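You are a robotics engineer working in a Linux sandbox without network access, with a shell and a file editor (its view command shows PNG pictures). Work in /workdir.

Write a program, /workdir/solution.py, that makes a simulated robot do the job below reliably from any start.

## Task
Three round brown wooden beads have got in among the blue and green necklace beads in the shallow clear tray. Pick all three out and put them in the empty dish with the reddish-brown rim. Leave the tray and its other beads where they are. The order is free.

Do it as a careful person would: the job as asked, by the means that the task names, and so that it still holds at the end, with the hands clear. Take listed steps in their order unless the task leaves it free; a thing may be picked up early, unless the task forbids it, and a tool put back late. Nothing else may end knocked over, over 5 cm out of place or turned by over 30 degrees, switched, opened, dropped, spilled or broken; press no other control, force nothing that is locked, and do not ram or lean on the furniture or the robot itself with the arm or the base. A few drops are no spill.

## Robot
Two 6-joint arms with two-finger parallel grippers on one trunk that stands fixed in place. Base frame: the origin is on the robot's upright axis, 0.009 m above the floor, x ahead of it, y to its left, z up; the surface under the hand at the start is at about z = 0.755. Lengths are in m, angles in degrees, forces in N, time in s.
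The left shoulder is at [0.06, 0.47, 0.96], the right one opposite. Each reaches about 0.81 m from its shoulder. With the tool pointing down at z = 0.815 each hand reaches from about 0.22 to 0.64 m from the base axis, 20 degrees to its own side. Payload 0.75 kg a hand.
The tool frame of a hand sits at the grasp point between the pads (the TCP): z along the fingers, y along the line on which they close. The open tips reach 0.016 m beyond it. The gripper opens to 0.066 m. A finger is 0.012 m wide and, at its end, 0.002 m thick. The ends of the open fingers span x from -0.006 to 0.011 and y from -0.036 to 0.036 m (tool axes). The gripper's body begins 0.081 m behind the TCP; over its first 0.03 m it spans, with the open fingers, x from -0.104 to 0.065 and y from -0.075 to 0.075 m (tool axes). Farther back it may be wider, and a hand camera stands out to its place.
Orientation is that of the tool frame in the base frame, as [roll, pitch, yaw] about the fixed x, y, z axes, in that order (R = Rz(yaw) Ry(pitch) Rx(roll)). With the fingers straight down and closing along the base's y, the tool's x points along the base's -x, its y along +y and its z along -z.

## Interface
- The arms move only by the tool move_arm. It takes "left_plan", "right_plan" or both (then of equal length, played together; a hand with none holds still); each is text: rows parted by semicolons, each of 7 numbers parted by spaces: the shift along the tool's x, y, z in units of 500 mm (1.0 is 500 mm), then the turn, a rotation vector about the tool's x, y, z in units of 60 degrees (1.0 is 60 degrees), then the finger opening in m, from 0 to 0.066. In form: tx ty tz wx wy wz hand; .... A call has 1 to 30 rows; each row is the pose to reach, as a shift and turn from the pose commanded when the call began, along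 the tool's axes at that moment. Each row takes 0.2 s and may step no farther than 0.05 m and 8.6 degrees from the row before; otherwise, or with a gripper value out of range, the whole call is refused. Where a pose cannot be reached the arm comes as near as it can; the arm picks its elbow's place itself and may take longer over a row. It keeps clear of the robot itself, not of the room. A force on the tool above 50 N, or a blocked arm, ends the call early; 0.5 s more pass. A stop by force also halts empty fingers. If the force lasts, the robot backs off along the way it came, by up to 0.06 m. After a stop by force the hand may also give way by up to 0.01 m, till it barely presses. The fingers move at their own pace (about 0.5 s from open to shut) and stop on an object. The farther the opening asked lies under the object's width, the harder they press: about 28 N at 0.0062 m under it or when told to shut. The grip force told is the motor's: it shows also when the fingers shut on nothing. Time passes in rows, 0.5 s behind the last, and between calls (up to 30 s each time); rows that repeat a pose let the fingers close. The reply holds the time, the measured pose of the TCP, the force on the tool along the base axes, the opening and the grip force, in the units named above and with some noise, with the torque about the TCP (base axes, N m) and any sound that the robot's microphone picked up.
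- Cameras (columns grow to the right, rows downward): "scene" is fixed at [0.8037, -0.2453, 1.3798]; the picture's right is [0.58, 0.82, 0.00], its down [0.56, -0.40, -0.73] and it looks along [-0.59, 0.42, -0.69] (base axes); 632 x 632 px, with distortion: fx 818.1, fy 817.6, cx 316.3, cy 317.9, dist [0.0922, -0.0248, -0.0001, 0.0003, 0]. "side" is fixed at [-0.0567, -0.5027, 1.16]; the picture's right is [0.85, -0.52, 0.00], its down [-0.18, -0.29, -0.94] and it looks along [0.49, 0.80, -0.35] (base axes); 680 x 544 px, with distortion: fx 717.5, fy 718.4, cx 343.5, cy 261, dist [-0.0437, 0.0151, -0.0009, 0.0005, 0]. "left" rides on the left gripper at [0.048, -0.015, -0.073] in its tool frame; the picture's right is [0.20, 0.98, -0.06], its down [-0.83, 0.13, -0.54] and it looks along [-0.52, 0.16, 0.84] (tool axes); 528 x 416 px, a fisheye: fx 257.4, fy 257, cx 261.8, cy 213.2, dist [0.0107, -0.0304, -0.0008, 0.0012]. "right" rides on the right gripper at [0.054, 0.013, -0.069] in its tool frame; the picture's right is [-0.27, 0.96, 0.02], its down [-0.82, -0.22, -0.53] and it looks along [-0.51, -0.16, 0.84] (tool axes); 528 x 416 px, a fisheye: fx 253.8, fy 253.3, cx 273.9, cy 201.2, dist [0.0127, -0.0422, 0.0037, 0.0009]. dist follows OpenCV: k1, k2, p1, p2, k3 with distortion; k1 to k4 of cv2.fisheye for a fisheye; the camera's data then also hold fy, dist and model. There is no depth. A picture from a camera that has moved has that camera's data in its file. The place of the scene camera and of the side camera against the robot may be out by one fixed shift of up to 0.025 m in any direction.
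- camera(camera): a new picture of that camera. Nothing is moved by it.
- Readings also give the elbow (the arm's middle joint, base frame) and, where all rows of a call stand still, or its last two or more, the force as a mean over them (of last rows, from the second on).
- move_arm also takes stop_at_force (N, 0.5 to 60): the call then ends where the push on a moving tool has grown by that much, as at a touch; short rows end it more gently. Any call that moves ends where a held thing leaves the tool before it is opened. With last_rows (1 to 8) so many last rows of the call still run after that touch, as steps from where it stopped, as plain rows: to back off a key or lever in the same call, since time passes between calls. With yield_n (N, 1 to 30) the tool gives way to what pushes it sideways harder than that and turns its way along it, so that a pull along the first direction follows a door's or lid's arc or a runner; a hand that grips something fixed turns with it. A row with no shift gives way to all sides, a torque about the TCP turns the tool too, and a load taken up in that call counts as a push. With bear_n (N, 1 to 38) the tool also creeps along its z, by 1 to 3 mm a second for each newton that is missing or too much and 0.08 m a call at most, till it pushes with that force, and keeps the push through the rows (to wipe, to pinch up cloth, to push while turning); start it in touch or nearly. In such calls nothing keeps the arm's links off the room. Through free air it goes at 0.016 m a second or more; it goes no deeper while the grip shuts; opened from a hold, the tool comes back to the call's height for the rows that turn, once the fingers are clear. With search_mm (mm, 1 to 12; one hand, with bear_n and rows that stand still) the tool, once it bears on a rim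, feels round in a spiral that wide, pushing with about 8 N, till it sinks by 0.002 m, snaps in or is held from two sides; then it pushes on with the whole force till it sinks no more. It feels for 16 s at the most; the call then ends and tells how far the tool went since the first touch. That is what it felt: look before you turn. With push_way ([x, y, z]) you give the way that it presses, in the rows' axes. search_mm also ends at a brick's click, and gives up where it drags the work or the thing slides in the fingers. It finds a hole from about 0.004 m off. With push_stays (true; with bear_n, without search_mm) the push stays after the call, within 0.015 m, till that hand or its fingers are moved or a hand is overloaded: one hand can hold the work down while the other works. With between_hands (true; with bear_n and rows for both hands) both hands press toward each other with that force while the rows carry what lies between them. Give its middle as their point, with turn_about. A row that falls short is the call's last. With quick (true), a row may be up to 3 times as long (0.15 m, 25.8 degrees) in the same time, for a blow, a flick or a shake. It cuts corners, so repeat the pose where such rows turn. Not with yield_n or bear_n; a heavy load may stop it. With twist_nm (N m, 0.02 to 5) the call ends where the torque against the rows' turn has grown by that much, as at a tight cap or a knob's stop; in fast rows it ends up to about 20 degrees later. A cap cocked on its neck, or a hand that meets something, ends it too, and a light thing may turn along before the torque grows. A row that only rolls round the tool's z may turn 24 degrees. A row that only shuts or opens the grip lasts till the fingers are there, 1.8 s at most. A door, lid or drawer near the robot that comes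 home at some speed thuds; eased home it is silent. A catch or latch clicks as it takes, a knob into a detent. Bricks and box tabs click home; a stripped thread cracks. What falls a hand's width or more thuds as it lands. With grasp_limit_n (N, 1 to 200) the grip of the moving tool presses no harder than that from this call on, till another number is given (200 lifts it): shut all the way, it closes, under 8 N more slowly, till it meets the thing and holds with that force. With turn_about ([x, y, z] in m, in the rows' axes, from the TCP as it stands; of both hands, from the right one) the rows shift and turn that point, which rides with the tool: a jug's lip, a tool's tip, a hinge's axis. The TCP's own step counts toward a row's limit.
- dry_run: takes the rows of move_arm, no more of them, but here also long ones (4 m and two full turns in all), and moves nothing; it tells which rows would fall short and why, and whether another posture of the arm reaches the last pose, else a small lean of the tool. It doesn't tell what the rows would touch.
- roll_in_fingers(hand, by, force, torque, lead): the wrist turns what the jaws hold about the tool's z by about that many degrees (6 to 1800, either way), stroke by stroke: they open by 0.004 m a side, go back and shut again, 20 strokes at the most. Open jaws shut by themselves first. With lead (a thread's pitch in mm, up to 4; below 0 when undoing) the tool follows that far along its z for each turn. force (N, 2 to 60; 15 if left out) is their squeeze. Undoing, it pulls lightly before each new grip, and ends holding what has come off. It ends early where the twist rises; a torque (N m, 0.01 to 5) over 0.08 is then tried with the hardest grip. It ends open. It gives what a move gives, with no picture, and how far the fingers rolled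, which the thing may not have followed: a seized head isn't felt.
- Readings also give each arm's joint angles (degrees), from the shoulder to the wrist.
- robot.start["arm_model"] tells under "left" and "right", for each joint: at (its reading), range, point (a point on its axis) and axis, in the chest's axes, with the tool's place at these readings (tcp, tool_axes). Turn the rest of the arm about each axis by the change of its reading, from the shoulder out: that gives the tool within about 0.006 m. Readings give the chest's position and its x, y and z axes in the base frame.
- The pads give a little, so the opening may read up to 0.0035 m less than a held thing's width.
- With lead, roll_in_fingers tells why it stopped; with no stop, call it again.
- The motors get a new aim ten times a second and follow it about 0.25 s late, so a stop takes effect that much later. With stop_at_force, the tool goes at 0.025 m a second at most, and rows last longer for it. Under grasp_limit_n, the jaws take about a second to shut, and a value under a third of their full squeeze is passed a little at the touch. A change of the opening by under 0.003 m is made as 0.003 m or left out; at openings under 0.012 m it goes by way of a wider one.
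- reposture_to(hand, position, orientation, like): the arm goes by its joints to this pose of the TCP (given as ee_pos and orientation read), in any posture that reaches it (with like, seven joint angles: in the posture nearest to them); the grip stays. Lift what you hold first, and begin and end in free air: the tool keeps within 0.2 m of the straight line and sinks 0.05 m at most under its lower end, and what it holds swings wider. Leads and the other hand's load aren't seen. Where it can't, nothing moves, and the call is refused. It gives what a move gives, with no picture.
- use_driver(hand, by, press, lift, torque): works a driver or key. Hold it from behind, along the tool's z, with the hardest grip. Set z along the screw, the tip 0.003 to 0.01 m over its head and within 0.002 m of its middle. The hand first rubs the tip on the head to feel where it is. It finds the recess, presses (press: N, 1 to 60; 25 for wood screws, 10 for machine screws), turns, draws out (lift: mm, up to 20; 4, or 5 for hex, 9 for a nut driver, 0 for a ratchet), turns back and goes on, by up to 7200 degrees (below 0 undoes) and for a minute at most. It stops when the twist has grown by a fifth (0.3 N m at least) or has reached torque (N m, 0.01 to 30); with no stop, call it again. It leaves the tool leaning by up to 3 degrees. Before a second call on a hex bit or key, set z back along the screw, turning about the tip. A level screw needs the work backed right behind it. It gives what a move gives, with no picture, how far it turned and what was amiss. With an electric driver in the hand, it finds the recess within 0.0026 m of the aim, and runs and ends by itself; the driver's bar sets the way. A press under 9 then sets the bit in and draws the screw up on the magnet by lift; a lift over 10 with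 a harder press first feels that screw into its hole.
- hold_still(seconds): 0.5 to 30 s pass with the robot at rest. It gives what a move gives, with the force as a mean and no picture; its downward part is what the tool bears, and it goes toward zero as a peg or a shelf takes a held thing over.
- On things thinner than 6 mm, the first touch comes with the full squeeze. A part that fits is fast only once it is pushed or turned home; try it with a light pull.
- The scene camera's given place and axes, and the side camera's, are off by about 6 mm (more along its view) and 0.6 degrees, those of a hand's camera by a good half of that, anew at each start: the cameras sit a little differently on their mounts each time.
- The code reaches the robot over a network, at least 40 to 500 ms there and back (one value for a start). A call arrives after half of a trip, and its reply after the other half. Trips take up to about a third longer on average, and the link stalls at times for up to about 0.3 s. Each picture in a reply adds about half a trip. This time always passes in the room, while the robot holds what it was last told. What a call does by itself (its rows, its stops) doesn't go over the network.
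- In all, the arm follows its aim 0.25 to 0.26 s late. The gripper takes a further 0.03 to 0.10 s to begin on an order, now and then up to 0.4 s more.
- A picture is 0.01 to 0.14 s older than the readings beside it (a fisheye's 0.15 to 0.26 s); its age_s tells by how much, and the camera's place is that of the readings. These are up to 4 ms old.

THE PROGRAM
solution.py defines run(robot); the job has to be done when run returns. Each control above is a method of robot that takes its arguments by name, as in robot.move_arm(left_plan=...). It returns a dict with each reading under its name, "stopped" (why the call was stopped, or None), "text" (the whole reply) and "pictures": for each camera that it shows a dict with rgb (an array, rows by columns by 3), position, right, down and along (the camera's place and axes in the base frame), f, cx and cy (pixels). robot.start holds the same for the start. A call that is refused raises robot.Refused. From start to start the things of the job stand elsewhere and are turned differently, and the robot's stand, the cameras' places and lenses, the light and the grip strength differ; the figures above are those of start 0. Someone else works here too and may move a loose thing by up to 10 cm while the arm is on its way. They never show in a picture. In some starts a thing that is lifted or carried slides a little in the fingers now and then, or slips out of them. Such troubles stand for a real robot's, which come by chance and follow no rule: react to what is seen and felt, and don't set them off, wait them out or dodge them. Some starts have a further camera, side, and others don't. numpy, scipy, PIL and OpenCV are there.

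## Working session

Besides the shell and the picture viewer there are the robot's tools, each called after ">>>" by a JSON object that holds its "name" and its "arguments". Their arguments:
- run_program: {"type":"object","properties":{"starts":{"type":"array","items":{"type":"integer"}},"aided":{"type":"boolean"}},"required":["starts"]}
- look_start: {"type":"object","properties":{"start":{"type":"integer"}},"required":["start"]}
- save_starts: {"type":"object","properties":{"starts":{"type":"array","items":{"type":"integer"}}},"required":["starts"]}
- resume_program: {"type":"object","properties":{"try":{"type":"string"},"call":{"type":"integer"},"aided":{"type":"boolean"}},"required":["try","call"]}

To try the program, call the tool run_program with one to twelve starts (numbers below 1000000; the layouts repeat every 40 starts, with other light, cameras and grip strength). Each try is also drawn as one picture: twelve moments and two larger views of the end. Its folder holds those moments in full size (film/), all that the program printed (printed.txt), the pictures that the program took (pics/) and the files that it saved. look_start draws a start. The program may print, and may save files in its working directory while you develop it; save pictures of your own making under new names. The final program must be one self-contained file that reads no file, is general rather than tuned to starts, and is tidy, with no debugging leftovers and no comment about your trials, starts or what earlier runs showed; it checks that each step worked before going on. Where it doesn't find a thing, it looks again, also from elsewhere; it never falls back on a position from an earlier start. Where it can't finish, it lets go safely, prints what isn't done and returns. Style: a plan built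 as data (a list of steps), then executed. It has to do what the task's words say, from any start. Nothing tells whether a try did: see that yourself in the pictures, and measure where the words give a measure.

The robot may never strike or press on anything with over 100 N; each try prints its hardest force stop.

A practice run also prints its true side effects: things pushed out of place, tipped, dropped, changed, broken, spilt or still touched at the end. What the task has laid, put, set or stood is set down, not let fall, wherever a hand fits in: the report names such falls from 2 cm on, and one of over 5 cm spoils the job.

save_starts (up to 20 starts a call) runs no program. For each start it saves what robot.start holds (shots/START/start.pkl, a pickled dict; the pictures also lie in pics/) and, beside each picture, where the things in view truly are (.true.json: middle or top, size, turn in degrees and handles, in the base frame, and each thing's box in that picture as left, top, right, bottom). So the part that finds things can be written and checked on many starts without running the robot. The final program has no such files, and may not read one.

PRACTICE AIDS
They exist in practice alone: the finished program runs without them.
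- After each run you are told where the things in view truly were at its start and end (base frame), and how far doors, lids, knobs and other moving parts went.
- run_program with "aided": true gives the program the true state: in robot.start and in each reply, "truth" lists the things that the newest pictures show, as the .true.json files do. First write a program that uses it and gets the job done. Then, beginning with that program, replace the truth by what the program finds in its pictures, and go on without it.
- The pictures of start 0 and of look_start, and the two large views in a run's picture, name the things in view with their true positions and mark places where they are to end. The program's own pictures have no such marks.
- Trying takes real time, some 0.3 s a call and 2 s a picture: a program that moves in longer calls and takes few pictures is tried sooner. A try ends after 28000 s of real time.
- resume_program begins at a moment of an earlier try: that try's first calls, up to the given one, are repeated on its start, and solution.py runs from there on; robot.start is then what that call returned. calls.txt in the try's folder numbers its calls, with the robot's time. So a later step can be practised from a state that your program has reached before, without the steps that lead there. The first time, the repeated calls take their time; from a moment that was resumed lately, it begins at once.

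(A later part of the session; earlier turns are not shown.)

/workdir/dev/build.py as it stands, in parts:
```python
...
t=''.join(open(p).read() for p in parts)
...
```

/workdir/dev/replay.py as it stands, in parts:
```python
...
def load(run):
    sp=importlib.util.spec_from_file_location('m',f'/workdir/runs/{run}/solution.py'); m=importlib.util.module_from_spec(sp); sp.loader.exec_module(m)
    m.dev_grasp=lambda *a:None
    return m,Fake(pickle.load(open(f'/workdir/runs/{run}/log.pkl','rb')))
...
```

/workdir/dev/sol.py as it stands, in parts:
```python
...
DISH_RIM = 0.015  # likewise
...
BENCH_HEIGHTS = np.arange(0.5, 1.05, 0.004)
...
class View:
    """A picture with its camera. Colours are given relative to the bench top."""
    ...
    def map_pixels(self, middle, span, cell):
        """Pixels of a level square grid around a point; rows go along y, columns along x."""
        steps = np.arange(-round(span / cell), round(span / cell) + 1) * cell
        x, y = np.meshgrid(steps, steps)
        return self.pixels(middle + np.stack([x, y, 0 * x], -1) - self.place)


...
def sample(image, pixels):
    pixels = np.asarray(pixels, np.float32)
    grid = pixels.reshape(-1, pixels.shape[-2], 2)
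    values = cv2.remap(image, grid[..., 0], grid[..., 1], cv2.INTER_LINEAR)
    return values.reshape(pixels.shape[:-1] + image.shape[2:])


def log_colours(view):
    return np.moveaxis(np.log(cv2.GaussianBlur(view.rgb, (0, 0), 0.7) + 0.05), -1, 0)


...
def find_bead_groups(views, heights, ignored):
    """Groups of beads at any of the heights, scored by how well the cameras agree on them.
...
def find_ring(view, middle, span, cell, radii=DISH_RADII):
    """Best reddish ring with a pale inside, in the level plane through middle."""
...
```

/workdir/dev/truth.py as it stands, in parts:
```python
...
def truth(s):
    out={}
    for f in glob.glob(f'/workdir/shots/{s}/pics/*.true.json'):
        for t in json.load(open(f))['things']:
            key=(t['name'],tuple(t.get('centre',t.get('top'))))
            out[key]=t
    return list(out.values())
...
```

View /workdir/dev/m_742407.png

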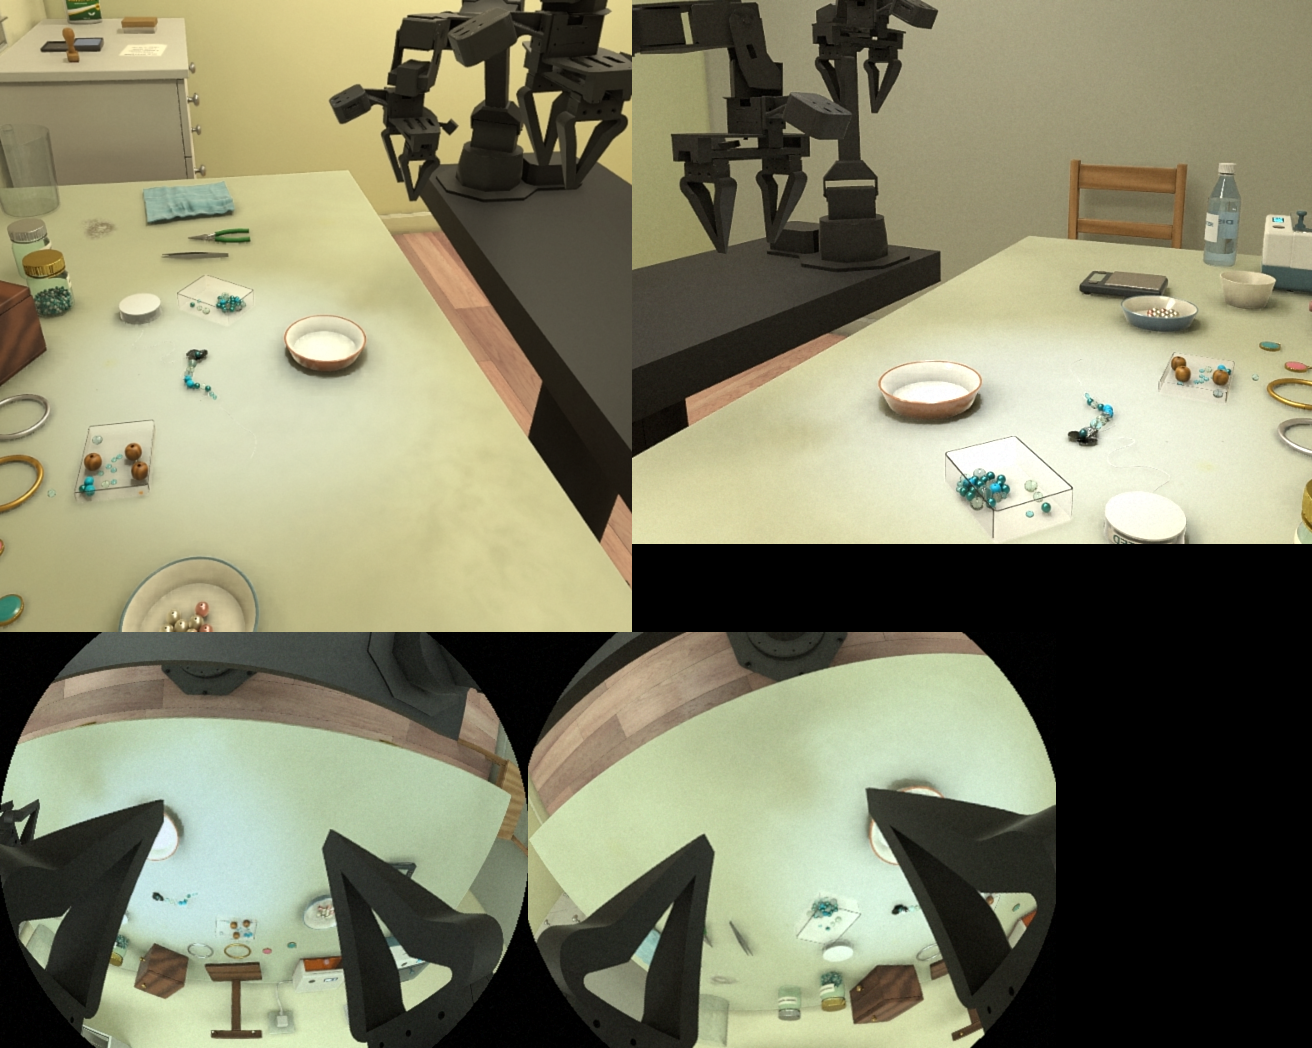

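```bash
cd /workdir; ls shots | wc -l; ls shots | tr '\n' ' '; ls runs/038_start742407/pics | grep png | tail -32 | tr '\n' ' '; cat runs/038_start742407/pics/000_scene.json; cat dev/build.py; ls dev; ls runs | wc -l
```

```text
139
0 1 10 1009 104 11 114632 12 120864 129294 13 14 146258 15 150030 16 17 173908 18 182642 186580 19 2 20 20417 21 21696 22 221287 228183 23 24 25 255666 25642 26 263487 269690 27 27183 273824 277207 28 29 296967 3 30 31 314159 32 33 330075 333333 34 349616 35 36 361447 37 370491 379153 38 39 394493 4 40 419825 42 4242 43 45 452204 47 47295 475355 496645 4976 5 50617 51 517281 524496 535122 54 55 550052 55529 56 57 58 59 6 60 604394 606486 61 62 62159 627661 637758 64 640596 645240 65 650917 653296 65395 66 68012 69 7 71 72 721262 75 766590 77 770125 773561 776363 8 811111 835802 837835 844944 849002 860064 862189 867755 8808 9 912346 920904 935347 94 940408 959219 96 99 070_right.png 071_left.png 072_side.png 076_scene.png 077_right.png 078_left.png 079_side.png 083_scene.png 084_right.png 085_left.png 086_side.png 090_scene.png 091_right.png 092_left.png 093_side.png 097_scene.png 098_right.png 099_left.png 100_side.png 104_scene.png 105_right.png 106_left.png 107_side.png 111_left.png 113_left.png 115_left.png 117_left.png 120_left.png 122_left.png 124_left.png 126_left.png 130_left.png {"position": [0.583, 0.7851, 1.3446], "right": [-0.9967, 0.0815, 0.0], "down": [0.0429, 0.5243, -0.8505], "along": [-0.0693, -0.8476, -0.526], "f": 621.8, "cx": 305.4, "cy": 305.7, "fy": 619.4, "dist": [0.0792, -0.0243, 0.0003, 0.0009, 0], "model": "radial", "age_s": 0.039}import sys,glob,re
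final=len(sys.argv)>1 and sys.argv[1]=='final'
parts=sorted(glob.glob('/workdir/dev/src/[1-5]_*.py'))
t=''.join(open(p).read() for p in parts)
clean=''.join(l for l in t.splitlines(True) if not l.rstrip().endswith('# DEV'))
dev=t+open('/workdir/dev/src/9_dev.py').read()
if 'inject' in sys.argv: dev+=open('/workdir/dev/src/8_inject.py').read()
open('/workdir/dev/sol.py','w').write(dev)
if not (len(sys.argv)>1 and sys.argv[1]=='offline'):
    open('/workdir/solution.py','w').write(clean if final else dev)
D.npy
a.png
b.png
beads.py
build.py
cal.pkl
dbg.sh
diff_700032.png
drift.py
ed.py
final_024.py
final_031.py
final_037.py
gr
gr_0.pk
gr_1.pk
grasp_cases.pkl
hand_540004.png
hand_700032.png
id2_body.py
id_body.py
inject_old.py
jl.py
kin.py
lf
lin.pkl
m_742407.png
m_left.png
m_right.png
m_scene.png
m_scene2.png
m_scene3.png
m_side.png
mk_cal.py
mk_gr.py
mk_lift.py
mk_trace.py
mont.py
plot.py
replay.py
show.py
sol.py
sol_033.py
src
src_033
src_v1
t64.py
t_all.py
t_c2.py
t_c3.py
t_c4.py
t_c5.py
t_c6.py
t_c7.py
t_cal.py
t_coarse.py
t_collect.py
t_creep.py
t_discs.py
t_drop.py
t_fine.py
t_finger.py
t_floor.py
t_gr.py
t_gr2.py
t_hand.py
t_j2.py
t_j3.py
t_j4.py
t_j5.py
t_lift.py
t_lift2.py
t_lift3.py
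t_map.py
t_margin.py
t_miss.py
t_miss2.py
t_reach.py
t_rim.py
t_small.py
t_start.py
t_tall.py
t_trace.py
t_trace2.py
t_trace3.py
t_trace4.py
t_v2.py
tr
tray_540004.png
trays.png
truth.py
view.py
190
```

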